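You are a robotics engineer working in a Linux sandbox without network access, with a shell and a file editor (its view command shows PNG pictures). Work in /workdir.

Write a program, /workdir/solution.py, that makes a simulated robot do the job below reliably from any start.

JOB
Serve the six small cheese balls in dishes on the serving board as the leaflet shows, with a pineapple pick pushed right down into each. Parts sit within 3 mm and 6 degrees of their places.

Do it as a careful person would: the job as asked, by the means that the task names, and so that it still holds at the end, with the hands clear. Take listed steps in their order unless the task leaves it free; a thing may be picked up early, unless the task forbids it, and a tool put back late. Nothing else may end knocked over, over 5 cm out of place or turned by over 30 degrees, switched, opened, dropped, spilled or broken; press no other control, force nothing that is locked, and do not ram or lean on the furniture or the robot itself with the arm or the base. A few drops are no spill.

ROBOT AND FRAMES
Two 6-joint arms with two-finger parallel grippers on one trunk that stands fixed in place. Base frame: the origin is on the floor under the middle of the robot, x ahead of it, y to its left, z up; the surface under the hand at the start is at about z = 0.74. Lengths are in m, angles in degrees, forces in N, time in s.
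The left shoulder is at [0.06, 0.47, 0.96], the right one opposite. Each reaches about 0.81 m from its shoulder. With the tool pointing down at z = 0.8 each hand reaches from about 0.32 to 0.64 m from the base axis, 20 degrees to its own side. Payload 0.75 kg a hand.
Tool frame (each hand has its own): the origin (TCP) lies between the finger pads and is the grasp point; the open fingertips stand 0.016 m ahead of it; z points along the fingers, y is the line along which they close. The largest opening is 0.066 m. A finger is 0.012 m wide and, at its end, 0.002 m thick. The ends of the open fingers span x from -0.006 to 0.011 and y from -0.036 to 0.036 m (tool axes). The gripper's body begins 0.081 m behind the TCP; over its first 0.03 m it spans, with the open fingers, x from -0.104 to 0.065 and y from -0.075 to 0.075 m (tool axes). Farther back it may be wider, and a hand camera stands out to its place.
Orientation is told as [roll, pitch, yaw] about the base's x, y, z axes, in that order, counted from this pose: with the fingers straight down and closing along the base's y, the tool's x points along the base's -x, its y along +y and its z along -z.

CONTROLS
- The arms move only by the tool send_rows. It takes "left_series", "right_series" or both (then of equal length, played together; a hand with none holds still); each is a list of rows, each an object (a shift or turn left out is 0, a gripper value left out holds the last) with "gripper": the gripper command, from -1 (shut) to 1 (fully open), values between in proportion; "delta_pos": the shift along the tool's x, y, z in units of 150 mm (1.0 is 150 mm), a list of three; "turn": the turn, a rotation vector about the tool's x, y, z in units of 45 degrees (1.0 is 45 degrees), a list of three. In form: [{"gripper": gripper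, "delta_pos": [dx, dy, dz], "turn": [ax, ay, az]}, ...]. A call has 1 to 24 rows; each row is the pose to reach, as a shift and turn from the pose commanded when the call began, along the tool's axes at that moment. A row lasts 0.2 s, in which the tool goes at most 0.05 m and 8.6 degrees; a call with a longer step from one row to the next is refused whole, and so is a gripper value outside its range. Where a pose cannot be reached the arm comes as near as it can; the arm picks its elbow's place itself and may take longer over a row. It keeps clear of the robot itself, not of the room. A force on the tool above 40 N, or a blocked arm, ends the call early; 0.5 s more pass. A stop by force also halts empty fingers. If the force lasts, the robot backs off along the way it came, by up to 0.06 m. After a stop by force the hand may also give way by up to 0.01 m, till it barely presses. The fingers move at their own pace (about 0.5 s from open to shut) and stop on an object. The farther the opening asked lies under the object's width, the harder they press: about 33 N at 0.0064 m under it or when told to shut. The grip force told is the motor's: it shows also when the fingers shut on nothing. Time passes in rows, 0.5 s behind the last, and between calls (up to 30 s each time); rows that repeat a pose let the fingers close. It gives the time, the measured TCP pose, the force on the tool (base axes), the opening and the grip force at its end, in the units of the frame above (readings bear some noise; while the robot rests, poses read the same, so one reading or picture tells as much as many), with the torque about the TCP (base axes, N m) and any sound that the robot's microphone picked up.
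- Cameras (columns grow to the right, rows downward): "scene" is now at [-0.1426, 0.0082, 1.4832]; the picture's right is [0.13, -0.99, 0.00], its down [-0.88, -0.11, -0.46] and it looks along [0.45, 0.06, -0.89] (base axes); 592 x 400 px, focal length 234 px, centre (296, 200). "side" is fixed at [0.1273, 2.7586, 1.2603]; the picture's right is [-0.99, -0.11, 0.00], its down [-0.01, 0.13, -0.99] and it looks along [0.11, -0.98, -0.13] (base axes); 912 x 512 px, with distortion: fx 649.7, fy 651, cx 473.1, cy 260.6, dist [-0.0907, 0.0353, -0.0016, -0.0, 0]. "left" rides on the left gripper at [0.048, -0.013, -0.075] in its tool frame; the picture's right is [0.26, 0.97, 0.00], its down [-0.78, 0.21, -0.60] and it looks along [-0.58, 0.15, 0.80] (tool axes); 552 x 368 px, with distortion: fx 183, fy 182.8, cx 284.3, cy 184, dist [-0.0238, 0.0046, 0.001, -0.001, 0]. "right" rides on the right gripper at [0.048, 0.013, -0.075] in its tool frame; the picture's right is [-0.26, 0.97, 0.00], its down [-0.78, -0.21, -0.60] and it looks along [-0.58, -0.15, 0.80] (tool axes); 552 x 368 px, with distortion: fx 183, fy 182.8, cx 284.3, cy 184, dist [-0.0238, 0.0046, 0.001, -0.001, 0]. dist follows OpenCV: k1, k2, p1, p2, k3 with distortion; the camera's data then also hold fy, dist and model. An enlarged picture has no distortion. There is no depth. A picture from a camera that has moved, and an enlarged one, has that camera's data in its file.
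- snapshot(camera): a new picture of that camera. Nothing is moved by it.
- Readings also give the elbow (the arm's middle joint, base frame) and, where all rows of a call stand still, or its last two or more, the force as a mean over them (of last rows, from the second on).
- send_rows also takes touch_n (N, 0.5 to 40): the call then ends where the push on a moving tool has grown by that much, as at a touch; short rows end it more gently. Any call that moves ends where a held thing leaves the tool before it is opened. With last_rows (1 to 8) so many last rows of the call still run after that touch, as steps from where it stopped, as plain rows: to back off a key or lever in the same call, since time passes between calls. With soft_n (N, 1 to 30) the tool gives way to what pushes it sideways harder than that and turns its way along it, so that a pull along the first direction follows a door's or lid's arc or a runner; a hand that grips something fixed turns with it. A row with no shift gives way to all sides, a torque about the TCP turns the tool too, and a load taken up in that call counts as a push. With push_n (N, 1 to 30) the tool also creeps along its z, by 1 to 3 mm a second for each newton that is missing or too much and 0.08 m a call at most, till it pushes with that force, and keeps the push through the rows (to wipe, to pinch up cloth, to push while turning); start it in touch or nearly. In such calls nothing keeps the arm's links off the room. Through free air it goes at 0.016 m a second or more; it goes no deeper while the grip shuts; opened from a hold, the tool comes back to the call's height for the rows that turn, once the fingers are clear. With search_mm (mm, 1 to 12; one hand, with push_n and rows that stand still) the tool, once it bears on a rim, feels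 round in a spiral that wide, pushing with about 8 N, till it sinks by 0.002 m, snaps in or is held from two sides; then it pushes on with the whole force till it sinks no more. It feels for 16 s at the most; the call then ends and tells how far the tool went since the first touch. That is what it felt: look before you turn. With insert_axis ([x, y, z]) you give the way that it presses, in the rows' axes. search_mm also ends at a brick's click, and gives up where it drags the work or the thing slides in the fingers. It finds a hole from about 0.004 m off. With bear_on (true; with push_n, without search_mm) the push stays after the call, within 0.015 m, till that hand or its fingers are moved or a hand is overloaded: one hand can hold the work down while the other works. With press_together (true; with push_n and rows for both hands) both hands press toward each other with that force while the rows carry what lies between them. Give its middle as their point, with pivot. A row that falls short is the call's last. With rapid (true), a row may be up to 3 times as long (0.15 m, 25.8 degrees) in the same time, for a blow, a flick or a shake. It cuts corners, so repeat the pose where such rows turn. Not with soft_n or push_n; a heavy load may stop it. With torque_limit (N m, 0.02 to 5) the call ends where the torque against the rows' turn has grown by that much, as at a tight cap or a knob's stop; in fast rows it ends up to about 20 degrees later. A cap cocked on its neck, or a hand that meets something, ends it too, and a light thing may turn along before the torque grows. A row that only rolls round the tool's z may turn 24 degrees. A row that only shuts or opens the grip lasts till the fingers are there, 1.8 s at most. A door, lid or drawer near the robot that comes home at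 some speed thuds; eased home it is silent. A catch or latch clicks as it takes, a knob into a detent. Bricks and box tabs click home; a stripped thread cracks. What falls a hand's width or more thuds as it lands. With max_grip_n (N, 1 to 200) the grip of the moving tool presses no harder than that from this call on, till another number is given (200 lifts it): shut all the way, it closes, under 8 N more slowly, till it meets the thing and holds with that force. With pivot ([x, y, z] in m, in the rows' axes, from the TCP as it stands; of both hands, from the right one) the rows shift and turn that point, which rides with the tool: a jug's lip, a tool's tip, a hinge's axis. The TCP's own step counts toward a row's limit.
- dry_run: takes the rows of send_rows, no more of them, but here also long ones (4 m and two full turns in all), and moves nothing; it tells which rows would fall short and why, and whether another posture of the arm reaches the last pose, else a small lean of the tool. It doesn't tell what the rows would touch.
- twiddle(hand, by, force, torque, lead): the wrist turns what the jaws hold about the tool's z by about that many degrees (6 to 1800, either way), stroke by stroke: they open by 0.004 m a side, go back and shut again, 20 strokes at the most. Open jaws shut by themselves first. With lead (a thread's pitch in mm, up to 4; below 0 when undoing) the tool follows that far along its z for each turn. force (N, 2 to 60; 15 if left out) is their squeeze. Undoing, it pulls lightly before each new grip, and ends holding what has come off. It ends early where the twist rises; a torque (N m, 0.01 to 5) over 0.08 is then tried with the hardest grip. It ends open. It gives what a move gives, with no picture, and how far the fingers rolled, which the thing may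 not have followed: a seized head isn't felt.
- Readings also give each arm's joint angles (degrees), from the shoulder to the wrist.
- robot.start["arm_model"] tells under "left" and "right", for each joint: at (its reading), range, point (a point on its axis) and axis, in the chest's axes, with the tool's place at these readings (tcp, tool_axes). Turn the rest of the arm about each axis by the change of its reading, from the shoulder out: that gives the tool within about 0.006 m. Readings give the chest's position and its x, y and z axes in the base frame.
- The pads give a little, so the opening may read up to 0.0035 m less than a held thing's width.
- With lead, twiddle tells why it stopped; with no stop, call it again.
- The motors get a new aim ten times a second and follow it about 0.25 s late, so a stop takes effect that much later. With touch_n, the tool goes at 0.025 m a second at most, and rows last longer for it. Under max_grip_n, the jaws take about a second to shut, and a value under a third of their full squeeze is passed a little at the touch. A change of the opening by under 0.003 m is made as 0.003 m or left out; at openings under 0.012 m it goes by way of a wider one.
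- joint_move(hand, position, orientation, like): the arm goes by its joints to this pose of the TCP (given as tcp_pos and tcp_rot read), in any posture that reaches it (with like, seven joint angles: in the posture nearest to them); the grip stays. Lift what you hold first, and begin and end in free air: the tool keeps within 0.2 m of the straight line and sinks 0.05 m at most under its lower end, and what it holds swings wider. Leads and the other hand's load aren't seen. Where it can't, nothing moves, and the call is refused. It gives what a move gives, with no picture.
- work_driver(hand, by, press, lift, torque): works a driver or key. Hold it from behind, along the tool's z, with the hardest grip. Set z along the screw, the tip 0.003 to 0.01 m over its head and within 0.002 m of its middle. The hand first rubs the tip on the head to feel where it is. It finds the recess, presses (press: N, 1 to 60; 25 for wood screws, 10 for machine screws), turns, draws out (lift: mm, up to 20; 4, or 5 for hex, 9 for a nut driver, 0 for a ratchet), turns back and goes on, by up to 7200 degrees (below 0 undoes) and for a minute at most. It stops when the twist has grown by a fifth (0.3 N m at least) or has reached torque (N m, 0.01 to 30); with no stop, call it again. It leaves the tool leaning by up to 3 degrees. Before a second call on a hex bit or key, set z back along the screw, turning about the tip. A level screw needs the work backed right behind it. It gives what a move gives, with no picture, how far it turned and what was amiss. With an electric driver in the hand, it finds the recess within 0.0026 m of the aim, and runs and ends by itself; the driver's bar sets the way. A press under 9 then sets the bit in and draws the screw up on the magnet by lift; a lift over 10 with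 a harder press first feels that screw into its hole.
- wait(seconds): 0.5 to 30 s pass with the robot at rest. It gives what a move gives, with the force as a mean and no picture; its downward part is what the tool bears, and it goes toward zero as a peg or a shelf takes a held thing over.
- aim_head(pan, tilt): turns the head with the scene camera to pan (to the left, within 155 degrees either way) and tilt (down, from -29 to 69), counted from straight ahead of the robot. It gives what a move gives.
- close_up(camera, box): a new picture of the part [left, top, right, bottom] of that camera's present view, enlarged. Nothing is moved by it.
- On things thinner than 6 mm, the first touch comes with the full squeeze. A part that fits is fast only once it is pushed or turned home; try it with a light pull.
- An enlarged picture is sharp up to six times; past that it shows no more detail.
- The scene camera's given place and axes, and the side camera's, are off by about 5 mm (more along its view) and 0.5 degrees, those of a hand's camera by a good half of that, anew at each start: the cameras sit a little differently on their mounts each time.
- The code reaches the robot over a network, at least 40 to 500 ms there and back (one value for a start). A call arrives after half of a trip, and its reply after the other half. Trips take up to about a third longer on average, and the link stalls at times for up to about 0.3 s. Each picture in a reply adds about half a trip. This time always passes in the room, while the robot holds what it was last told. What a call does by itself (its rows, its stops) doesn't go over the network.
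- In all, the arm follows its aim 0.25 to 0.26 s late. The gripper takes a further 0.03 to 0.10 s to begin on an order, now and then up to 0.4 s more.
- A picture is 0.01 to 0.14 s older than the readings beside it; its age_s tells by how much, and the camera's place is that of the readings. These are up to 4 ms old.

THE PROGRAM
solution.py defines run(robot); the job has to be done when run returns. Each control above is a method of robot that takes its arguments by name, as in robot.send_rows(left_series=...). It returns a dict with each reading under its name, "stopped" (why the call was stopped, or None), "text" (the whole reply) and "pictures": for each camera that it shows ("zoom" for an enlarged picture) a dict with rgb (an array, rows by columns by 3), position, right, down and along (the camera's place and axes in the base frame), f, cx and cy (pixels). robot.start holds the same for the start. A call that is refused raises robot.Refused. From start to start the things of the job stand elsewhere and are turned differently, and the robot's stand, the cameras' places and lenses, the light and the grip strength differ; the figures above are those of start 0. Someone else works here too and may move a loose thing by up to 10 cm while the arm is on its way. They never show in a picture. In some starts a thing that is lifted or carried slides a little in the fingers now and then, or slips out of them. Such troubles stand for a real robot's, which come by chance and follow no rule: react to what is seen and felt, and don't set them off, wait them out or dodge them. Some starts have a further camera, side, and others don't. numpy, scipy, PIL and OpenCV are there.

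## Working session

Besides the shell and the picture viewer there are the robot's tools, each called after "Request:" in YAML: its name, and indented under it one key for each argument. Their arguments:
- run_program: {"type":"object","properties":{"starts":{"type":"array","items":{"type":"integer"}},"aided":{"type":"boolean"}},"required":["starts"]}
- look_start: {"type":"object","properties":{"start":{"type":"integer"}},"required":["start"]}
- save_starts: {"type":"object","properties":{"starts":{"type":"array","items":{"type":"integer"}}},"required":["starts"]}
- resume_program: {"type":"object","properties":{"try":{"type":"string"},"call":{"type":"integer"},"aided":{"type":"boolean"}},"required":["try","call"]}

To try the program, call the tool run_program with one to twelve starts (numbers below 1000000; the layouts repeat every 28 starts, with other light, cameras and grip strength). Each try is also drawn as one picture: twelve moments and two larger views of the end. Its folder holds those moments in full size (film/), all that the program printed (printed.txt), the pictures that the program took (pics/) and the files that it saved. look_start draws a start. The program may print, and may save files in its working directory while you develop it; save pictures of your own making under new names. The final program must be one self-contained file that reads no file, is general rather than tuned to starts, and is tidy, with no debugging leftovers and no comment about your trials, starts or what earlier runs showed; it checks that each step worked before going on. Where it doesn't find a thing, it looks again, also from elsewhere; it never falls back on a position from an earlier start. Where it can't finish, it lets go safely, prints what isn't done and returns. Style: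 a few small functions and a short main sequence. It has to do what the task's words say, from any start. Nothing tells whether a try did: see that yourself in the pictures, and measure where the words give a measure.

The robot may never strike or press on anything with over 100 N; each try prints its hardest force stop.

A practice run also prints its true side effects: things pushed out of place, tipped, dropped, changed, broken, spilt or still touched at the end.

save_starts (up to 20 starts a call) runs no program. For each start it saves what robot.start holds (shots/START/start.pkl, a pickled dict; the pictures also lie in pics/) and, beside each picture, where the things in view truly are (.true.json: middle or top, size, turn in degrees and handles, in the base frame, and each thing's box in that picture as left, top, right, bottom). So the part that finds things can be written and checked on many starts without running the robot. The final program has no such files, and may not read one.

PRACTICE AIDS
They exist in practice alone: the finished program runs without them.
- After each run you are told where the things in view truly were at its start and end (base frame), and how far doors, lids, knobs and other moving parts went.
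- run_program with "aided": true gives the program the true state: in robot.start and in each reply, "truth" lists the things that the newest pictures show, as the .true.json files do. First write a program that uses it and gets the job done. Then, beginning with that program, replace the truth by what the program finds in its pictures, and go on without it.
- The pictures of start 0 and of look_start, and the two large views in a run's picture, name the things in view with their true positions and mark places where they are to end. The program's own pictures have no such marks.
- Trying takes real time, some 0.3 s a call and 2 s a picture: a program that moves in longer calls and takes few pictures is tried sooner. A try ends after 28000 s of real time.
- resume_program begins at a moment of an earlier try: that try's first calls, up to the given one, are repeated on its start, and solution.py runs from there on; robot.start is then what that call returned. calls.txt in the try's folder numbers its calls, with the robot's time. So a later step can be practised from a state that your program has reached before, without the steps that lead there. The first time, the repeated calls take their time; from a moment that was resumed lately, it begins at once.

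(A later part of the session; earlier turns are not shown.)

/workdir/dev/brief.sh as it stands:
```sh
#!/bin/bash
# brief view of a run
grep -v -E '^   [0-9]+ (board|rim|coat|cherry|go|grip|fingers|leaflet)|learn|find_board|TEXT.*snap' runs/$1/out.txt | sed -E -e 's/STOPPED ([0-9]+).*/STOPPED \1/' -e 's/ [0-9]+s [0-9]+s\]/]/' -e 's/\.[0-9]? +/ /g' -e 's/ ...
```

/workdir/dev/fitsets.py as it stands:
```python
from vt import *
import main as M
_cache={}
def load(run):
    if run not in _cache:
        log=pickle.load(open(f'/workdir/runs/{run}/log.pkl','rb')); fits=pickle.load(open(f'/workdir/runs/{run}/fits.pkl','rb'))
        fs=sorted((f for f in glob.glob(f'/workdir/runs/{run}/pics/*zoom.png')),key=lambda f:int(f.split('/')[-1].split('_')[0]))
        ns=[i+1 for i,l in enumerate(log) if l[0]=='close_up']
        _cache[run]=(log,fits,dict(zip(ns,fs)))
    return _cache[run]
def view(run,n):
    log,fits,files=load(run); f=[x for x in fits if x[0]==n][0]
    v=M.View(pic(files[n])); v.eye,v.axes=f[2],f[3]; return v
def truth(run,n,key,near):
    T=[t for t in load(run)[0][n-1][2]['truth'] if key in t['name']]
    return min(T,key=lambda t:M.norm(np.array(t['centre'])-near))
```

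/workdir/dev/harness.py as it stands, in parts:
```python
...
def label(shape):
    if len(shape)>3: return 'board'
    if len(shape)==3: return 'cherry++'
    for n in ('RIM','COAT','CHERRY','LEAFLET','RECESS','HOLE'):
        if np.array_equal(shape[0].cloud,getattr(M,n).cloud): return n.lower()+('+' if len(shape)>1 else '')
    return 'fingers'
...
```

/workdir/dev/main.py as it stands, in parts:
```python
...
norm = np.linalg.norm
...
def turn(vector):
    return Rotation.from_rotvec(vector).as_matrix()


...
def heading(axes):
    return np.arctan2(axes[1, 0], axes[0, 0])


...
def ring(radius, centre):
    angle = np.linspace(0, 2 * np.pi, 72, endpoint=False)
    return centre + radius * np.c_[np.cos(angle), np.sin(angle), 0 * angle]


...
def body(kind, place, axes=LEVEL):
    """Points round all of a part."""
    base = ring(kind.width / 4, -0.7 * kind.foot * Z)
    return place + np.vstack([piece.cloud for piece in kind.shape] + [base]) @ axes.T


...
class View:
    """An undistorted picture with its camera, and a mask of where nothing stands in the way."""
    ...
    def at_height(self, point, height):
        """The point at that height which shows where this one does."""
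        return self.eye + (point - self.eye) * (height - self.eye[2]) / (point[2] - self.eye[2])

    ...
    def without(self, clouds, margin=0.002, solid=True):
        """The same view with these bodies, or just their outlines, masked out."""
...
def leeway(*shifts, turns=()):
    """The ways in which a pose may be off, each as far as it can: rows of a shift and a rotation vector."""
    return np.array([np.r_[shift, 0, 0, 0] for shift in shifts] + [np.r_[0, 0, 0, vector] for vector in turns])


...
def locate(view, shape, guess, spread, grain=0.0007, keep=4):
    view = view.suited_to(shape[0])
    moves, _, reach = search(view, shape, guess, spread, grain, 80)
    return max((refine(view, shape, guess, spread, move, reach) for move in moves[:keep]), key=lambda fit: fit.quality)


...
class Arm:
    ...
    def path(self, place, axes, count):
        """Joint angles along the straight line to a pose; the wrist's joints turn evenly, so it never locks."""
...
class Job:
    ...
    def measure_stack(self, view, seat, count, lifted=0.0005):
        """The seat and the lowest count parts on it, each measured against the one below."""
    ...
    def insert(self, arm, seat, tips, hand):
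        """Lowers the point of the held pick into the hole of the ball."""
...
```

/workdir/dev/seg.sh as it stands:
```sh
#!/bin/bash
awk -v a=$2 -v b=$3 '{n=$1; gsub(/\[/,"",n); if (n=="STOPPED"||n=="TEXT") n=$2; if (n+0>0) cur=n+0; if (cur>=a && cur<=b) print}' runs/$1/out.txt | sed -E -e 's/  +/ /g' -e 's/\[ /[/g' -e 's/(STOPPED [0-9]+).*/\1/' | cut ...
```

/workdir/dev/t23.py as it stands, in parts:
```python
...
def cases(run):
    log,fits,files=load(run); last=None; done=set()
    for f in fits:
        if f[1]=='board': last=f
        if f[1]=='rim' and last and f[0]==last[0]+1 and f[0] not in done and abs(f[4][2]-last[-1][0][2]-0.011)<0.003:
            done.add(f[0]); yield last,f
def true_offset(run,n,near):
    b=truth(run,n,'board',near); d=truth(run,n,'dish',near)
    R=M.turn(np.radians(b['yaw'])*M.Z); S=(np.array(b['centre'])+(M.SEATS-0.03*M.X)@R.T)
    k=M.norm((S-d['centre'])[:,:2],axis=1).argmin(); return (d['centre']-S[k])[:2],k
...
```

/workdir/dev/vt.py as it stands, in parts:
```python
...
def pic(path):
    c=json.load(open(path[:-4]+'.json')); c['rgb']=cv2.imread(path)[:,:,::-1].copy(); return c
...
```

View /workdir/pics/m.png

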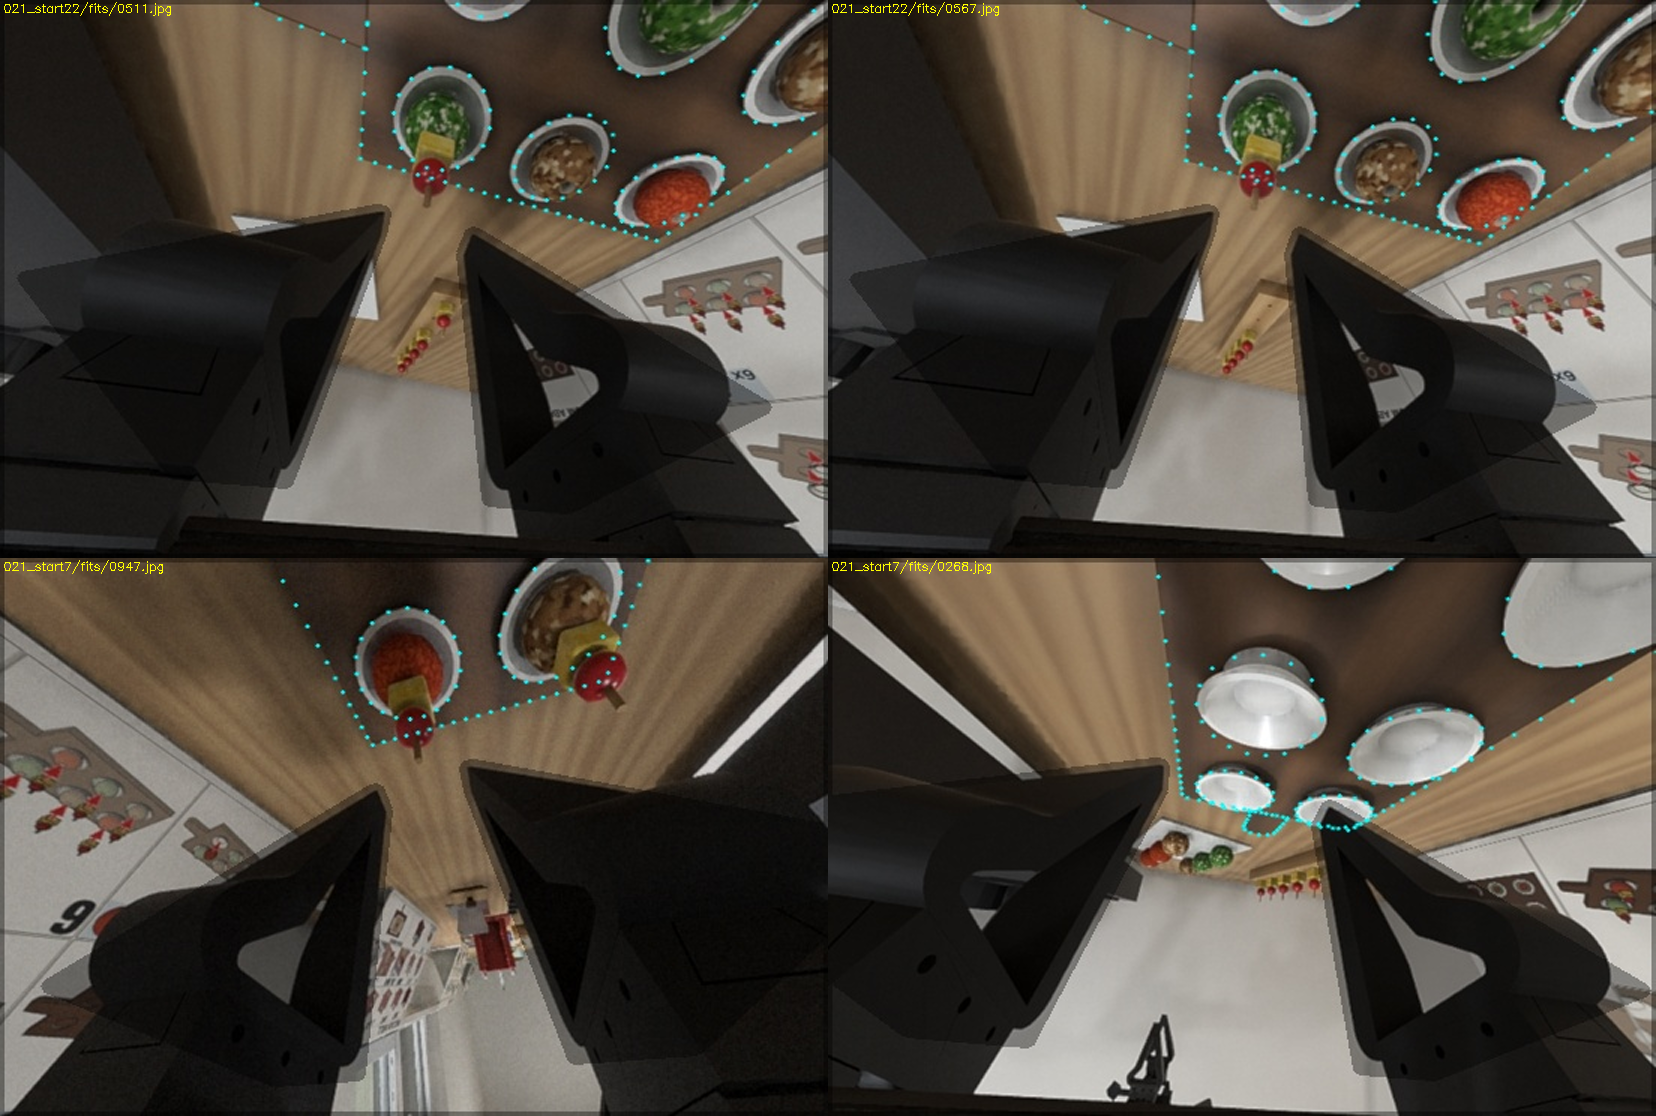

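```bash
cd /workdir/dev; cat vt.py | head -30; cat > t24.py <<'E'
"""dish offsets by the head camera"""
from t23 import *
def heads(run):
    log,fits,files=load(run); txt=open(f'/workdir/runs/{run}/out.txt').read()
    for m in re.finditer(r'\[(\d+) \S+ \S+\] find_board \(array\(\[(.*?)\]\), np.float64\((.*?)\)',txt):
        n=int(m[1]); p=np.array([float(x) for x in m[2].split(',')])/1e3
        T=log[n-1][2]['truth']; 
        if sum('dish' in t['name'] and abs(t['centre'][2]-.76)<.002 for t in T)==6:
            yield n,M.View(pic(files[n])),M.Fit(p,M.turn(np.radians(float(m[3]))*M.Z)),T
def offsets(view,board,count):
    seats=board.place+M.SEATS@board.axes.T
    stacks=[M.body(k,s+(k.seated-M.BOARD_TOP)*M.Z) for s in seats for k in M.LAYERS[:count]]
    b=M.locate(view.without(stacks,0.003),[M.SLAB,M.HANDLE],board,M.leeway(*np.diag([0.004,0.004,0.0]) [:2],0.02*(board.place-view.eye),turns=[2*M.DEGREE*M.Z]))
    seats=b.place+M.SEATS@b.axes.T; out=[]
    upper=[M.body(k,s+(k.seated-M.BOARD_TOP)*M.Z) for s in seats for k in M.LAYERS[1:count]]
    for s in seats:
        f=M.locate(view.without(upper,0.002),[M.RIM],M.Fit(s+0.011*M.Z,M.LEVEL),M.leeway(0.004*M.X,0.004*M.Y))
        out.append((f.place-s)[:2])
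    return b,np.array(out)
if __name__=='__main__':
    E=[]
    for run in ['021_start%d'%s for s in (0,7,8,19,22,25)]+['020_start%d'%s for s in (9,13,20,26)]:
        for n,v,board,T in heads(run):
            tb=[t for t in T if 'board' in t['name']][0]; R=M.turn(np.radians(tb['yaw'])*M.Z)
            count=1+any('ball' in t['name'] and t['centre'][2]>.77 for t in T)+any('pine' in t['name'] and t['centre'][2]>.8 for t in T)
            b,o=offsets(v,board,count); S=np.array(tb['centre'])+(M.SEATS-0.03*M.X)@R.T
            t=np.array([true_offset(run,n,s)[0] for s in S]); e=(o-t)*1e3; E.append(e)
            print(run,n,count,'f%d q%.2f'%(v.f,b.quality),'z%.1f'%(b.place[2]*1e3),'mean',e.mean(0),'sd',e.std(0),(o*1e3).round(1).ravel())
    E=np.vstack(E); print(E.mean(0),E.std(0))
E
python3 t24.py
```

```text
import sys,glob,json,pickle,time
sys.path.insert(0,'/workdir/dev')
import numpy as np, cv2
np.set_printoptions(suppress=True,precision=2,linewidth=170)
def pic(path):
    c=json.load(open(path[:-4]+'.json')); c['rgb']=cv2.imread(path)[:,:,::-1].copy(); return c
def draw(view,items,scale=2):
    im=cv2.resize(np.clip(view.rgb*(0.6+0.4*view.clear[...,None]),0,255).astype(np.uint8),None,fx=scale,fy=scale,interpolation=cv2.INTER_CUBIC)
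    for shape,fit in items:
        P=view.trace(shape,fit.place,fit.axes,160 if len(shape)>3 else 60)[0]
        for u in (view.pixels(P)+.5)*scale-.5:
            if abs(u).max()<1e4: cv2.circle(im,(int(u[0]*16),int(u[1]*16)),14,(0,255,255),-1,cv2.LINE_AA,4)
    return im
def sheet(ims,cols,out='/workdir/pics/m.png'):
    h=max(i.shape[0] for i in ims); w=max(i.shape[1] for i in ims); rows=(len(ims)+cols-1)//cols
    M=np.zeros((rows*h,cols*w,3),np.uint8)
    for k,i in enumerate(ims): M[k//cols*h:k//cols*h+i.shape[0],k%cols*w:k%cols*w+i.shape[1]]=i
    cv2.imwrite(out,M[...,::-1])
021_start0 176 1 f766 q0.88 z759.1 mean [0.99 0.43] sd [0.54 0.33] [ 0.  -1.   0.4  0.7 -0.3  0.7 -0.6  1.1  0.3  1.5 -0.7  1.6]
021_start0 357 2 f766 q0.89 z758.9 mean [1.1  0.31] sd [0.51 0.27] [ 0.1 -0.9  0.5  0.7 -0.2  0.6 -0.5  1.   0.5  1.5  0.4  1. ]
021_start7 303 1 f766 q0.84 z752.9 mean [ 1.1  -0.33] sd [0.58 0.24] [ 1.5  0.6  1.4 -0.1 -0.  -0.8  0.9  0.6  1.  -0.4  0.8  1. ]
021_start7 579 2 f766 q0.85 z752.8 mean [0.1  0.25] sd [0.61 0.39] [ 1.4 -0.7  1.5 -0.3  0.1  0.9  0.8  0.2  0.8 -0.3 -0.  -1.3]
021_start8 176 1 f766 q0.88 z751.2 mean [ 0.72 -0.33] sd [0.37 0.33] [ 0.1  0.2  0.4  1.7  1.4 -0.5  0.9  0.7  1.9 -0.3  0.9  0.5]
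021_start8 443 2 f766 q0.88 z751.3 mean [ 0.78 -0.23] sd [0.3 0.3] [ 0.7  1.3  0.3  1.7  1.8  0.5  0.8  0.7 -0.3 -0.9  0.7  0.6]
021_start19 197 1 f767 q0.68 z754.6 mean [0.59 1.08] sd [0.63 0.5 ] [ 1.3  1.8  1.2  0.9 -0.1  1.3 -0.2  1.4 -0.6  0.4 -0.1  1.5]
021_start19 398 2 f767 q0.74 z753.7 mean [0.37 0.8 ] sd [0.49 0.36] [ 1.4  1.2  1.1  1.8  0.3  1.1  0.4  0.  -0.1 -0.5  0.2  0.8]
021_start19 486 3 f767 q0.70 z753.6 mean [0.34 0.82] sd [0.46 0.41] [ 1.4  1.4  1.1  1.8  0.2  1.1  0.3 -0.  -0.2 -0.5  0.2  0.8]
021_start22 186 1 f766 q0.89 z766.6 mean [ 0.17 -0.  ] sd [0.25 0.24] [ 0.5  1.5  1.2  0.9  0.9  0.6  1.5  0.4  1.  -0.2  1.2  1.3]
021_start22 202 1 f766 q0.89 z766.6 mean [ 0.17 -0.01] sd [0.25 0.25] [ 0.5  1.5  1.2  0.9  0.9  0.6  1.5  0.4  1.  -0.2  1.2  1.3]
021_start22 289 2 f766 q0.90 z766.5 mean [1.15 0.16] sd [0.46 0.7 ] [ 0.6  1.6  1.4  1.   1.1  0.7 -0.4 -1.   1.2 -0.1  1.4  1.4]
021_start22 478 2 f766 q0.90 z766.5 mean [ 1.14 -0.22] sd [0.32 0.59] [ 0.6  1.5  0.5  1.4  1.8  1.7 -0.6 -0.8 -0.7 -0.9  0.7  1.5]
021_start22 821 3 f766 q0.88 z766.0 mean [1.3  0.11] sd [0.41 0.49] [ 0.8  1.6  0.8  1.3  1.8  1.8 -0.4 -0.9 -0.6 -0.8  0.7  1.3]
021_start25 188 1 f766 q0.83 z750.9 mean [0.33 0.33] sd [0.27 0.32] [ 2.   1.3  0.9 -0.3  1.3  1.4  1.1  0.1  1.5  1.6  1.2 -0.9]
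021_start25 396 2 f766 q0.85 z750.8 mean [0.3  0.11] sd [0.12 0.29] [ 2.   1.3  0.4 -0.5  0.3  1.9  0.1  0.6  1.8  1.6  1.3 -0.9]
020_start9 193 1 f806 q0.86 z758.0 mean [0.71 0.74] sd [0.44 0.2 ] [-0.5  0.8 -0.2  0.9  0.2  1.1 -0.   1.4  1.4 -0.2  0.1  1.8]
020_start9 429 2 f806 q0.85 z758.0 mean [0.65 0.71] sd [0.43 0.16] [-0.5  0.3 -0.2  0.9  0.3  1.2 -0.2  1.6  1.1  1.8  0.1  1.8]
020_start13 187 1 f806 q0.87 z757.9 mean [ 1.09 -0.04] sd [0.27 0.33] [ 2.1  0.2  0.2  0.9  0.3  0.9  2.4  0.5  1.7 -0.5  2.6 -0.1]
020_start13 438 2 f806 q0.87 z757.7 mean [ 0.78 -0.11] sd [0.3  0.31] [ 1.   0.1  2.   0.6  0.8 -0.1  2.1  0.6  1.3 -1.6  2.3 -0.1]
020_start20 287 1 f806 q0.88 z747.2 mean [ 0.55 -0.25] sd [0.41 0.6 ] [ 0.7 -1.5  0.9 -0.7  0.6  0.1  0.1  0.7 -1.1 -0.1 -0.7 -0.2]
020_start20 565 2 f806 q0.87 z747.9 mean [ 0.77 -0.4 ] sd [0.55 0.38] [ 1.1  0.5  0.5 -1.1  0.3 -0.2 -0.   0.3 -1.1 -0.3 -0.2 -0.2]
020_start26 201 1 f806 q0.82 z757.6 mean [0.25 0.51] sd [0.21 0.33] [ 1.1  0.2  0.8  1.   1.2  0.7 -0.7  0.8  1.8 -1.   1.4  0.2]
020_start26 410 2 f806 q0.83 z757.3 mean [0.41 0.52] sd [0.31 0.26] [ 0.6  1.   0.8  0.9 -0.1 -0.1 -1.   0.   1.8 -1.   1.3  0.1]
020_start26 430 2 f806 q0.83 z757.4 mean [0.43 0.52] sd [0.32 0.25] [ 0.6  1.   0.9  0.9 -0.1 -0.1 -1.   0.   1.8 -1.   1.3  0.2]
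020_start26 498 2 f806 q0.83 z757.3 mean [0.44 0.5 ] sd [0.32 0.28] [ 0.6  1.   0.8  0.9 -0.1 -0.1 -0.9  0.   1.8 -1.1  1.4  0.1]
[0.64 0.23] [0.54 0.55]
```

```bash
cd /workdir/dev; cat > t25.py <<'E'
"""ball against dish at the checks"""
from t23 import *
A={'cherry++':[],'coat+':[]}
for run in runs:
    log,fits,files=load(run); rim=None
    checks={int(m[1]) for m in re.finditer(r'\[(\d+) \S+ \S+\] misfit',open(f'/workdir/runs/{run}/out.txt').read())}
    for f in fits:
        if f[1]=='rim': rim=f
        if f[1] in A and f[0] in checks and rim[0]==f[0]:
            d=truth(run,f[0],'dish',rim[-1][0]); b=truth(run,f[0],'ball',np.array(d['centre']))
            fw=-f[3][:2,1]/M.norm(f[3][:2,1]); R=np.array([fw,[-fw[1],fw[0]]])
            m=R@(f[-1][0]-rim[-1][0])[:2]*1e3; t=R@(np.array(b['centre'])-d['centre'])[:2]*1e3
            A[f[1]].append((*m,*t,'pec chi pap'.split().index(b['name'][:3])))
for k,a in A.items():
    a=np.array(a); e=a[:,:2]-a[:,2:4]; print(k,len(a),'bias',e.mean(0),'sd',e.std(0),'meas mean',a[:,:2].mean(0),'sd',a[:,:2].std(0),'slope',[np.polyfit(a[:,i],a[:,i+2],1)[0].round(2) for i in (0,1)])
    for c in range(3): print('  ',c,e[a[:,4]==c].mean(0),e[a[:,4]==c].std(0))
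E
python3 t25.py; python3 - <<'E'
import sys; sys.path.insert(0,'/workdir/dev')
from fitsets import *
log,fits,files=load('021_start22'); a=cv2.imread(files[753]); b=cv2.imread(files[806]); c=cv2.imread(files[821]); print(a.shape,c.shape)
c=cv2.resize(c[130:300,180:435],(828,552),interpolation=cv2.INTER_CUBIC)
cv2.imwrite('/workdir/pics/m.png',np.hstack([cv2.resize(a[120:368,180:552],(828,552),interpolation=cv2.INTER_CUBIC),c]))
E
```

```text
cherry++ 108 bias [-0.36  0.03] sd [0.35 0.4 ] meas mean [0.67 0.16] sd [0.92 1.07] slope [np.float64(0.96), np.float64(1.06)]
   0 [-0.45  0.08] [0.34 0.4 ]
   1 [-0.24 -0.04] [0.35 0.39]
   2 [-0.34  0.02] [0.3  0.39]
coat+ 70 bias [-0.27 -0.08] sd [0.52 0.45] meas mean [-0.15  0.09] sd [1.38 1.23] slope [np.float64(1.01), np.float64(0.98)]
   0 [-0.27 -0.1 ] [0.59 0.47]
   1 [-0.38 -0.2 ] [0.4  0.47]
   2 [-0.17  0.07] [0.4  0.32]
(372, 552, 3) (400, 592, 3)
```

View /workdir/pics/m.png

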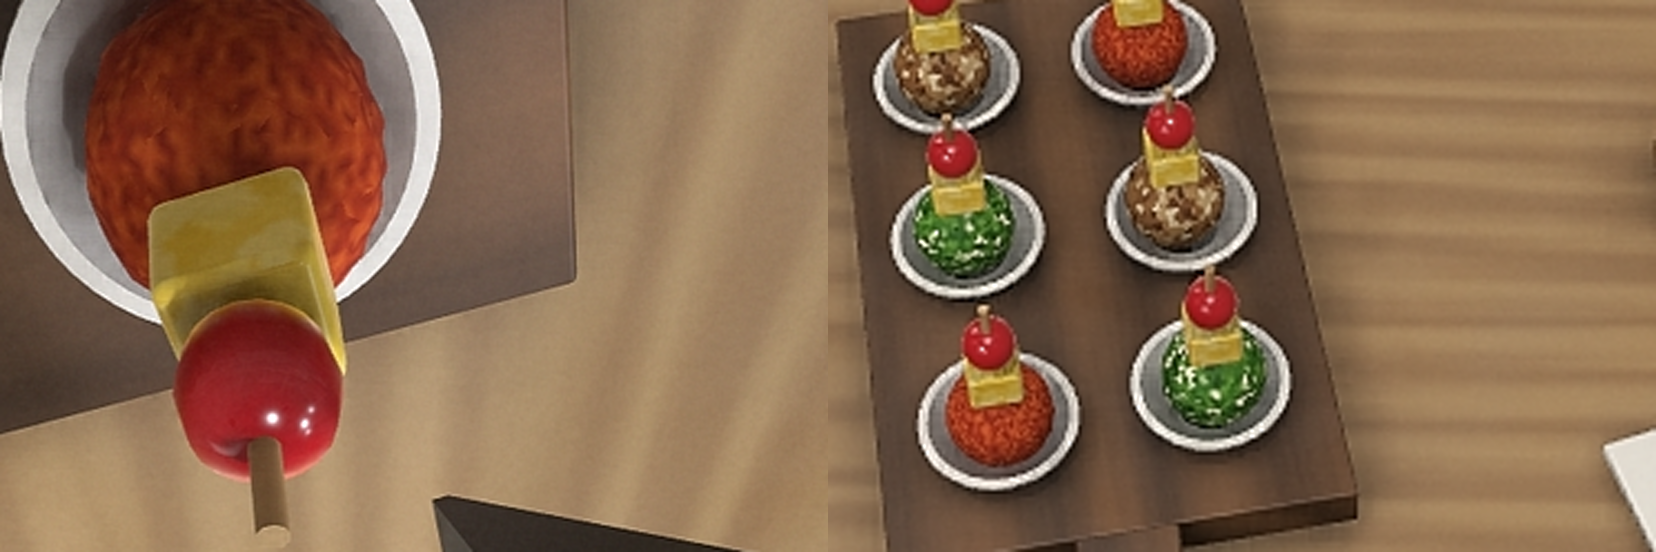

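```bash
cd /workdir/dev; cat > t26.py <<'E'
"""rim model against the biases; ways to get the recess"""
from t24 import *
import sys
r,up,dn=[float(x)/1e3 for x in sys.argv[1:4]]
M.RIM.cloud[:]=np.r_[M.ring(r,up*M.Z),M.ring(r,dn*M.Z)]
class J(M.Job):
    def __init__(s): s.absences=M.Counter(); s.layers=[0]*6; s.snapped=set(range(6))
H=[];E=[];t0=time.time()
for run in ['021_start%d'%s for s in (0,7,8,19,22,25)]:
    log,fits,files=load(run); P=[]
    for n,v,board,T in heads(run):
        tb=[t for t in T if 'board' in t['name']][0]; R=M.turn(np.radians(tb['yaw'])*M.Z)
        count=1+any('ball' in t['name'] and t['centre'][2]>.77 for t in T)+any('pine' in t['name'] and t['centre'][2]>.8 for t in T)
        b,o=offsets(v,board,count); S=np.array(tb['centre'])+(M.SEATS-0.03*M.X)@R.T
        H.append((o-np.array([true_offset(run,n,s)[0] for s in S]))*1e3); P.append((n,np.c_[o,np.zeros(6)]))
    checks={int(m[1]) for m in re.finditer(r'\[(\d+) \S+ \S+\] misfit',open(f'/workdir/runs/{run}/out.txt').read())}
    for bf,f in cases(run):
        n=f[0]
        if n not in checks or not any(x[0]==n and x[1]=='cherry++' for x in fits): continue
        play=[p for m,p in P if m<n][-1]; wide=view(run,n-1); v=view(run,n); a=log[n-2][2]
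        guess=M.Fit(bf[4],bf[5]); k=M.norm(guess.place+M.SEATS@guess.axes.T-f[-1][0],axis=1).argmin()
        side=log[n-1][1]['camera']; 
        shape=[M.SLAB,M.HANDLE]+[M.Piece(M.RIM.cloud+s+guess.axes.T@p+0.011*M.Z,M.RIM.tint) for s,p in zip(M.SEATS,play)]
        wide.clear[175:,:]*=(wide.rgb[175:].mean(2)>45)
        wide.clear=cv2.erode(wide.clear,np.ones((5,5)))
        b3=M.locate(wide,shape,guess,bf[6],0.0015); j=J(); j.board=b3
        st=j.measure_stack(v,k,3); off=np.array(truth(run,n,'board',f[4])['centre'])+M.turn(M.heading(b3.axes)*M.Z)@(-0.03*M.X)-b3.place; off[2]=0
        t,_=true_offset(run,n,st[1].place+off); d=truth(run,n,'dish',st[1].place+off); bl=truth(run,n,'ball',np.array(d['centre']))
        fw=-f[3][:2,1]/M.norm(f[3][:2,1]); R=np.array([fw,[-fw[1],fw[0]]])
        tied=v.at_height(st[1].place,st[0].place[2]+0.011)
        E.append(np.r_[R@((f[-1][0]-f[4])[:2]-t),R@((st[1].place-st[0].place)[:2]-t),R@((tied-st[0].place)[:2]-t),R@(play[k][:2]-t),R@((st[2].place-st[1].place)[:2]-(np.array(bl['centre'])-d['centre'])[:2]),(st[1].place-st[0].place)[2]-0.011,b3.place[2]-.758]*1e3)
H=np.vstack(H);E=np.array(E); print(sys.argv[1:],'head',H.mean(0),H.std(0),len(E),round(time.time()-t0))
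for i,name in enumerate(['old','plays','tied','stale','ball','z']): e=E[:,2*i:2*i+2]; print('  ',name,e.mean(0),e.std(0),'rms',np.sqrt((e**2).sum(1).mean()).round(2),'max',M.norm(e,axis=1).max().round(2))
E
python3 t26.py 27.8 0 -1.2 & python3 t26.py 27.65 0.6 -0.4; wait
```

```text
['27.8', '0', '-1.2'] head [0.67 0.21] [0.59 0.57] 88 67
   old [-0.58  0.12] [0.81 0.86] rms 1.32 max 3.02
   plays [-0.79  0.05] [0.67 0.7 ] rms 1.25 max 2.55
   tied [-0.46  0.08] [0.65 0.73] rms 1.08 max 1.86
   stale [-0.79  0.05] [0.82 0.79] rms 1.39 max 2.78
   ball [-0.34  0.06] [0.34 0.39] rms 0.62 max 1.25
   z [-0.65  0.25] [0.37 0.4 ] rms 0.88 max 2.34
['27.65', '0.6', '-0.4'] head [0.14 0.16] [0.57 0.57] 88 68
   old [-0.58  0.12] [0.81 0.86] rms 1.32 max 3.02
   plays [-0.43 -0.08] [0.6  0.58] rms 0.94 max 2.32
   tied [-0.28 -0.06] [0.56 0.57] rms 0.85 max 1.91
   stale [-0.53 -0.13] [0.76 0.6 ] rms 1.12 max 2.22
   ball [-0.67  0.03] [0.34 0.44] rms 0.87 max 1.53
   z [-0.3   0.12] [0.3  0.37] rms 0.57 max 1.26
```

```bash
cd /workdir/dev; sed -i 's/^r,up,dn=.*/r,up,dn,sl,sp=[float(x)\/1e3 for x in sys.argv[1:6]]\nM.SLAB.cloud[:,2]=sl; M.HANDLE.cloud[:,2]=sl; M.SPIKED.shape[:]=[p._replace(cloud=p.cloud+sp*M.Z) for p in M.SPIKED.shape]/' t26.py; (python3 t26.py 27.8 0 -1.2 -0.9 0.7; python3 t26.py 27.6 0 -0.6 -0.5 1.0) > /tmp/a.txt & (python3 t26.py 27.6 0 -1.2 -0.9 0.7;  python3 t26.py 27.5 0 -0.2 -0.5 1.2) >/tmp/b.txt; wait; cat /tmp/a.txt /tmp/b.txt
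```

```text
['27.8', '0', '-1.2', '-0.9', '0.7'] head [0.13 0.13] [0.59 0.58] 88 68
   old [-0.58  0.12] [0.81 0.86] rms 1.32 max 3.02
   plays [-0.67 -0.08] [0.56 0.6 ] rms 1.06 max 2.37
   tied [-0.17 -0.03] [0.53 0.59] rms 0.81 max 1.72
   stale [-0.51 -0.12] [0.74 0.6 ] rms 1.09 max 2.18
   ball [0.04 0.09] [0.33 0.37] rms 0.51 max 1.07
   z [-1.    0.63] [0.31 0.39] rms 1.28 max 2.04
['27.6', '0', '-0.6', '-0.5', '1.0'] head [0.03 0.13] [0.57 0.58] 88 67
   old [-0.58  0.12] [0.81 0.86] rms 1.32 max 3.02
   plays [-0.16 -0.09] [0.59 0.57] rms 0.84 max 2.03
   tied [-0.28 -0.1 ] [0.55 0.56] rms 0.84 max 1.94
   stale [-0.43 -0.17] [0.75 0.58] rms 1.06 max 2.15
   ball [0.08 0.09] [0.33 0.38] rms 0.52 max 1.07
   z [0.23 0.52] [0.31 0.37] rms 0.74 max 1.74
['27.6', '0', '-1.2', '-0.9', '0.7'] head [0.06 0.13] [0.57 0.58] 88 68
   old [-0.58  0.12] [0.81 0.86] rms 1.32 max 3.02
   plays [-0.28 -0.09] [0.58 0.57] rms 0.87 max 2.12
   tied [-0.22 -0.08] [0.54 0.56] rms 0.81 max 1.87
   stale [-0.46 -0.15] [0.74 0.58] rms 1.06 max 2.1
   ball [0.04 0.09] [0.33 0.38] rms 0.51 max 1.05
   z [-0.13  0.77] [0.29 0.37] rms 0.91 max 1.94
['27.5', '0', '-0.2', '-0.5', '1.2'] head [-0.25  0.09] [0.59 0.58] 88 69
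   old [-0.58  0.12] [0.81 0.86] rms 1.32 max 3.02
   plays [ 0.2  -0.16] [0.61 0.6 ] rms 0.9 max 2.12
   tied [-0.24 -0.19] [0.56 0.62] rms 0.89 max 2.3
   stale [-0.27 -0.3 ] [0.76 0.66] rms 1.08 max 2.37
   ball [0.1  0.09] [0.33 0.38] rms 0.52 max 1.05
   z [0.86 0.48] [0.35 0.38] rms 1.11 max 1.75
```

```bash
cd /workdir; dev/seg.sh 021_start19 440 520 | grep -v ' board \| rim '; for s in 6 21 27; do echo "=== $s"; dev/brief.sh 021_start$s | cut -c1-230 | grep -v 'survey \(papri\|dish\)'; done
```

```text
 442 cherry+ q0.46 d[-1.2 -0.3 -0.7] turn[0. 0. 0.] | true [249. 67. 836.5] err [-9.4 12.4 1.5] tilt 0 yaw -84.0
 442 cherry+ q0.55 d[0.4 0.1 0.5] turn[-0.8 2.4 -0. ] | true [249. 67. 836.5] err [-9. 12.5 2. ] tilt 0 yaw -84.0
 442 coat+ q0.89 d[1. -0.4 0.1] turn[0. 0. 0.] | true [247. 68. 773.] err [-8.3 12.5 0.5] tilt 0 yaw -35.0
 445 go x3 miss [0.7 0.3 0.4]
 447 cherry+ q0.57 d[1.4 0.2 1.7] turn[0. 0. 0.] | true [249. 69. 801.5] err [-7.5 13.3 4.4] tilt 0 yaw -84.0
 447 cherry+ q0.58 d[0.2 0. 0.2] turn[0.1 0.4 -0. ] | true [249. 69. 801.5] err [-7.3 13.3 4.6] tilt 0 yaw -84.0
 449 go x2 miss [0.8 -1.3 0.4]
 TEXT 450 heard: snap
 451 go x0 miss [0.1 0.1 0.4]
 452 cherry++ q0.70 d[0.3 -0.1 1.1] turn[0. -1.8 -0.3] | true [247. 68. 797.5] err [-9.2 13.4 1.9] tilt 0 yaw -84.0
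 453 grip 34.0 -> 34.2 at [238.2 79.7 797.1] q [-56. -44. 78. -20. 67. 129.]
 456 cherry++ q0.85 d[0.3 -0.4 0. ] turn[0.4 -1.4 -0.9] | true [247. 68. 797.5] err [-9.1 12.5 0.4] tilt 0 yaw -84.0
[456 928s 899s] misfit 0.29 [2, 2, 2, 2, 2, 2]
[456 928s 900s] choose right pick [492.7 -206.5 768. ] lean 20 seat 0 goal 0
 465 grip 34.0 -> 34.2 at [493.9 -205.1 825.9] q [36. -51. 85. -19. 39. 46.]
 466 cherry q0.83 d[0.5 -3. 3.6] turn[0. 0. 0.] | true [498. -221. 767.5] err [-4.8 11.6 4.1] tilt 0 yaw -80.0
 466 cherry+ q0.84 d[0.4 -0. -0.3] turn[-0.1 -0.6 7.3] | true [498. -221. 767.5] err [-4.4 11.5 3.8] tilt 0 yaw -80.0
 468 go x1 miss [-0.5 0.7 1.1]
 469 grip 1.0 -> 17.2 at [494.3 -208.3 769.7] q [34. -45. 88. -19. 28. 39.]
 477 cherry+ q0.41 d[-1.4 0.1 -0.8] turn[0. 0. 0.] | true [256. -6. 835.5] err [-7.3 11.4 1.4] tilt 0 yaw 96.0
 477 cherry+ q0.55 d[0. 0.1 0. ] turn[-0.9 2.8 -0. ] | true [256. -6. 835.5] err [-7.3 11.5 1.4] tilt 0 yaw 96.0
 477 coat+ q0.74 d[1.2 0.2 0. ] turn[0. 0. 0.] | true [256. -8. 773.] err [-7.2 12.2 0.5] tilt 0 yaw -45.0
 478 go x1 miss [0.1 0.2 0.5]
 480 cherry+ q0.54 d[-0.5 0.2 0.1] turn[0. 0. 0.] | true [263. -3. 814.5] err [-8.8 12.7 0.8] tilt 1 yaw 97.0
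 480 cherry+ q0.57 d[-0.2 -0.2 -0.3] turn[-0.7 -0.1 -0. ] | true [263. -3. 814.5] err [-9. 12.5 0.5] tilt 1 yaw 97.0
Trouble: the pick misses the hole
[486 1009s 967s] find_board (array([322.5, 50.3, 758. ]), np.float64(6.4), 0.83)
[488 1009s 978s] survey pick(485,-162,768,77) pick(506,-293,768,75) pick(521,-381,768,69) pick(514,-337,768,68) pick(243,71,768,45)
[488 1009s 979s] choose right pick [-1.4 -0.4 -0.3] lean 20 seat 0 goal 0
 494 cherry+ q0.60 d[0.2 0.1 0.2] turn[0. 0. 0.] | true [258. -7. 836.5] err [-8.3 12.1 0.9] tilt 2 yaw 97.0
 494 cherry+ q0.59 d[0.4 -0. 0.5] turn[-0.6 0.8 0. ] | true [258. -7. 836.5] err [-7.9 12.1 1.4] tilt 2 yaw 97.0
 494 coat+ q0.77 d[1.1 0.6 0. ] turn[0. 0. 0.] | true [256. -7. 773.] err [-7.6 12. 0.7] tilt 0 yaw -45.0
 495 go x1 miss [0.9 -0. -0.3]
 497 cherry+ q0.52 d[-0. -0. 0.] turn[0. 0. 0.] | true [260. -5. 803.5] err [-8.3 12.3 1. ] tilt 2 yaw 97.0
 497 cherry+ q0.51 d[0.2 -0.1 0.2] turn[-0.5 0.4 -0. ] | true [260. -5. 803.5] err [-8.2 12.2 1.2] tilt 2 yaw 97.0
 499 go x2 miss [0.3 0.6 1.4]
 TEXT 500 heard: snap
 501 go x0 miss [0.7 -0.5 0.2]
 502 cherry++ q0.60 d[2. 0.6 0.5] turn[-2.1 -1.1 1. ] | true [258. -7. 797.5] err [-8.4 11.7 1.4] tilt 2 yaw 97.0
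 505 go x3 miss [-0.1 1.4 0.5]
 506 cherry++ q0.64 d[1.5 1.4 0.9] turn[-0.5 -1.5 0.5] | true [257. -6. 798.5] err [-8. 11.8 0.8] tilt 1 yaw 97.0
 509 go x3 miss [0.1 -0.5 -0.3]
 510 cherry++ q0.62 d[2. 0. 0.3] turn[-0.7 -1.5 0.4] | true [258. -7. 797.5] err [-8.5 11.4 1.3] tilt 1 yaw 97.0
 513 go x3 miss [1.3 0.4 0.2]
 514 grip 34.0 -> 34.2 at [250.1 4.5 798.6] q [62. -31. 53. 13. 77. -128.]
 517 cherry++ q0.75 d[2.7 0.3 0. ] turn[-0. -1.1 1. ] | true [258. -7. 797.5] err [-7.9 11.7 0.1] tilt 0 yaw 97.0
[517 1070s 1044s] misfit 1.12 [2, 3, 2, 2, 2, 2]
[517 1070s 1044s] choose left pick [247.5 3.7 798.5] lean 20 seat 0 goal 0
=== 6
* layout 6
[54] left dish [494 246 758 ] lean 25 seat 0 goal 0 [72] m 0.10
[72] left dish [384 227 758 ] lean 20 seat 3 goal 3 [92] m 0.13
[99] right pecan ball [ 410 -308 761 ] lean 30 seat 0 goal 0
*    111 DROPPED at [510 -43 823.4]
* Trouble: dropped on purpose
[120] left pecan ball [507 -46 774 ] lean 30 seat 0 goal 0 [146] m 0.32
[146] right pecan ball [ 331 -176 761 ] lean 20 seat 3 goal 3 [172] m 0.78
[172] right pecan ball [424 -26 774 ] lean 20 seat 3 goal 3 [199] m 0.85
[199] right pecan ball [424 -26 774 ] lean 20 seat 3 goal 3 [219] m 0.72
* [226] survey pick(510,-203,768,74) pick(538,-289,768,72) pick(552,-332,768,71) pick(524,-246,768,71) pick(566,-375,768,69) pick(579,-419,768,69)
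[226] right pick [ 511 -203 768 ] lean 30 seat 0 goal 0
*    238 DROPPED at [528 9 876.7]
* Trouble: dropped on purpose
* [246] survey pick(524,-247,768,73) pick(566,-375,768,73) pick(530,5,798,73) pick(579,-419,768,72) pick(538,-290,768,72) pick(552,-332,768,71)
[246] right pick [ 566 -375 768 ] lean 20 seat 3 goal 3 [279] m 1.04
[279] right pick [424 -26 798.5] lean 20 seat 3 goal 3 [302] m 1.16
[302] left pick [424 -26 798.5] lean 25 seat 3 goal 3 [324] m 0.47
* [324] NO MOVE
* Trouble: no hand can bring the pick to its seat
* [332] survey pick(579,-419,768,72) pick(530,5,798,71) pick(552,-332,768,71) pick(538,-290,768,71) pick(524,-246,768,48)
* [332] NO MOVE
* Trouble: no hand can bring the pick to its seat
* [335] survey pick(530,5,798,71) pick(538,-290,768,71) pick(552,-332,768,70) pick(524,-246,768,48) pick(579,-419,768,47)
[335] right pick [530 5 798.5] lean 35 seat 0 goal 0
* Trouble: row 1 steps farther than a row can; nothing moved
*    STOPPED 352
* [359] survey pick(529,5,798,73) pick(538,-290,768,71) pick(552,-332,768,70) pick(524,-246,768,47) pick(579,-419,768,47)
[359] left pick [530 5 798.5] lean 25 seat 0 goal 0 [384] m 0.36
* All six are served.
* END calls 388 sim 866 real 845
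=== 21
* layout 21
[49] left dish [429 222 758 ] lean 20 seat 3 goal 3 [71] m 0.13
[71] left dish [288 202 758 ] lean 20 seat 0 goal 0 [89] m 0.08
[96] right pecan ball [ 323 -198 761 ] lean 20 seat 3 goal 3
*    108 DROPPED at [401 8 823.8]
* Trouble: dropped on purpose
[117] right pecan ball [401 3 774 ] lean 25 seat 3 goal 3 [149] m 0.94
[149] right pecan ball [415 46 774 ] lean 25 seat 3 goal 3 [173] m 0.73
[173] right pecan ball [ 405 -327 761 ] lean 20 seat 0 goal 0 [206] m 0.81
[206] right pecan ball [320 -5 774 ] lean 20 seat 0 goal 0 [231] m 1.23
[231] right pecan ball [320 -5 774 ] lean 20 seat 0 goal 0 [256] m 1.04
[256] right pecan ball [320 -5 774 ] lean 20 seat 0 goal 0 [282] m 0.94
[282] right pecan ball [320 -5 774 ] lean 20 seat 0 goal 0
* Trouble: a part does not show on its seat
[318] right pecan ball [325 -6 774 ] lean 20 seat 0 goal 0
* Trouble: a part does not show on its seat
[339] right pecan ball [324 -7 774 ] lean 20 seat 0 goal 0 [369] m 1.74
[369] left pecan ball [324 -7 774 ] lean 20 seat 0 goal 0 [391] m 0.72
* [398] survey pick(533,-380,768,73) pick(537,-336,768,73) pick(550,-202,768,71) pick(554,-158,768,71) pick(542,-291,768,68) pick(546,-247,768,66)
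[398] right pick [ 537 -336 768 ] lean 20 seat 3 goal 3
*    410 DROPPED at [411 59 876.6]
* Trouble: dropped on purpose
* [418] survey pick(532,-380,768,71) pick(554,-158,768,70) pick(541,-291,768,69) pick(550,-202,768,69) pick(545,-247,768,65)
[418] right pick [ 554 -158 768 ] lean 25 seat 3 goal 3 [451] m 0.81
[451] right pick [415 46 798.5] lean 20 seat 3 goal 3 [469] m 0.76
[469] right pick [415 46 798.5] lean 25 seat 3 goal 3 [482] m 0.64
[482] right pick [ 532 -380 768 ] lean 20 seat 0 goal 0 [517] m 0.81
[517] right pick [320 -3 798.5] lean 20 seat 0 goal 0 [540] m 0.88
[540] right pick [320 -3 798.5] lean 20 seat 0 goal 0 [564] m 1.03
[564] right pick [320 -3 798.5] lean 20 seat 0 goal 0 [587] m 0.61
* All six are served.
* END calls 591 sim 1170 real 1140
=== 27
* layout 27
[51] left dish [470 193 758 ] lean 20 seat 0 goal 0 [70] m 0.08
[70] left dish [345 188 758 ] lean 20 seat 3 goal 3
* Trouble: the fingers missed the dish
[87] left dish [275 149 758 ] lean 15 seat 3 goal 3 [106] m 0.09
[113] right pecan ball [ 291 -148 761 ] lean 20 seat 3 goal 3 [137] m 0.31
[137] right pecan ball [ 383 -272 761 ] lean 20 seat 0 goal 0
*    150 DROPPED at [ 366 -207 824.8]
* Trouble: dropped on purpose
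[158] right pecan ball [ 336 -221 761 ] lean 20 seat 0 goal 0
*    162 ball_axes tilt 80 az -8
[162] right pecan ball FALLEN79 [ 335 -220 763.6] lean 45 seat 0 goal 0
*    165 ball_axes tilt 80 az -8
*    196 ball_axes tilt 80 az 87
 [196] m 13.33
[196] right pecan ball [318 -16 774 ] lean 15 seat 0 goal 0
*    200 ball_axes tilt 80 az 51
[200] left pecan ball FALLEN79 [317 -20 773.8] lean 50 seat 0 goal 0
*    209 ball_axes tilt 80 az 51
*    240 ball_axes tilt 80 az 80
 [240] m 13.33
[240] left pecan ball [317 -16 774 ] lean 20 seat 0 goal 0
*    244 ball_axes tilt 80 az -61
[244] right pecan ball FALLEN79 [318 -23 774 ] lean -35 seat 0 goal 0
*    253 ball_axes tilt 67 az -101
[253] right pecan ball FALLEN67 [317 -16 774.6] lean -25 seat 0 goal 0
*    257 ball_axes tilt 68 az -97
 [287] m 1.41
[287] right pecan ball [317 -16 774 ] lean 20 seat 0 goal 0 [311] m 1.53
[311] left pecan ball [317 -16 774 ] lean 20 seat 0 goal 0 [336] m 0.52
* [343] survey pick(466,-343,768,74) pick(477,-254,768,73) pick(472,-298,768,73) pick(484,-208,768,72) pick(490,-163,768,72) pick(496,-119,768,70)
[343] right pick [ 477 -254 768 ] lean 25 seat 3 goal 3
*    354 DROPPED at [ 464 -205 875.1]
* Trouble: dropped on purpose
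* [362] survey pick(472,-298,768,77) pick(466,-342,768,77) pick_(440,-254,748,76) pick(484,-208,768,73) pick(490,-163,768,73) pick(497,-118,768,69)
[362] right pick [ 472 -298 768 ] lean 20 seat 3 goal 3 [398] m 0.77
[398] left pick [393 62 798.5] lean 25 seat 3 goal 3 [420] m 0.46
[420] right pick [ 466 -343 768 ] lean 20 seat 0 goal 0
*    TEXT 436 heard: thud
*    436 DROPPED at [347 -81 875.4]
* Trouble: dropped on purpose
* [444] survey pick_(439,-253,748,76) pick(490,-163,768,73) pick(484,-208,768,72) pick(497,-118,768,70)
[444] right pick FALLEN89 [ 439 -254 749 ] lean -45 seat 0 goal 0
*    449 lying q0.86 [ 439 -255 751.1] tilt 87 az -116
* Trouble: the hand does not get there
* [462] survey pick_(439,-254,748,76) pick(498,-158,768,74) pick(492,-203,768,73) pick(504,-113,768,70)
[462] right pick FALLEN90 [ 439 -254 749 ] lean -45 seat 0 goal 0
*    467 lying q0.85 [ 438 -254 750.8] tilt 87 az -114
[489] right pick [318 -16 798.5] lean 25 seat 0 goal 0 [513] m 1.53
[513] right pick [318 -16 798.5] lean 25 seat 0 goal 0 [535] m 1.22
[535] left pick [318 -16 798.5] lean 20 seat 0 goal 0 [560] m 0.82
[560] right pick [318 -16 798.5] lean 25 seat 0 goal 0 [585] m 1.21
[585] right pick [318 -16 798.5] lean 25 seat 0 goal 0 [605] m 0.69
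* All six are served.
* END calls 609 sim 1170 real 1111
```

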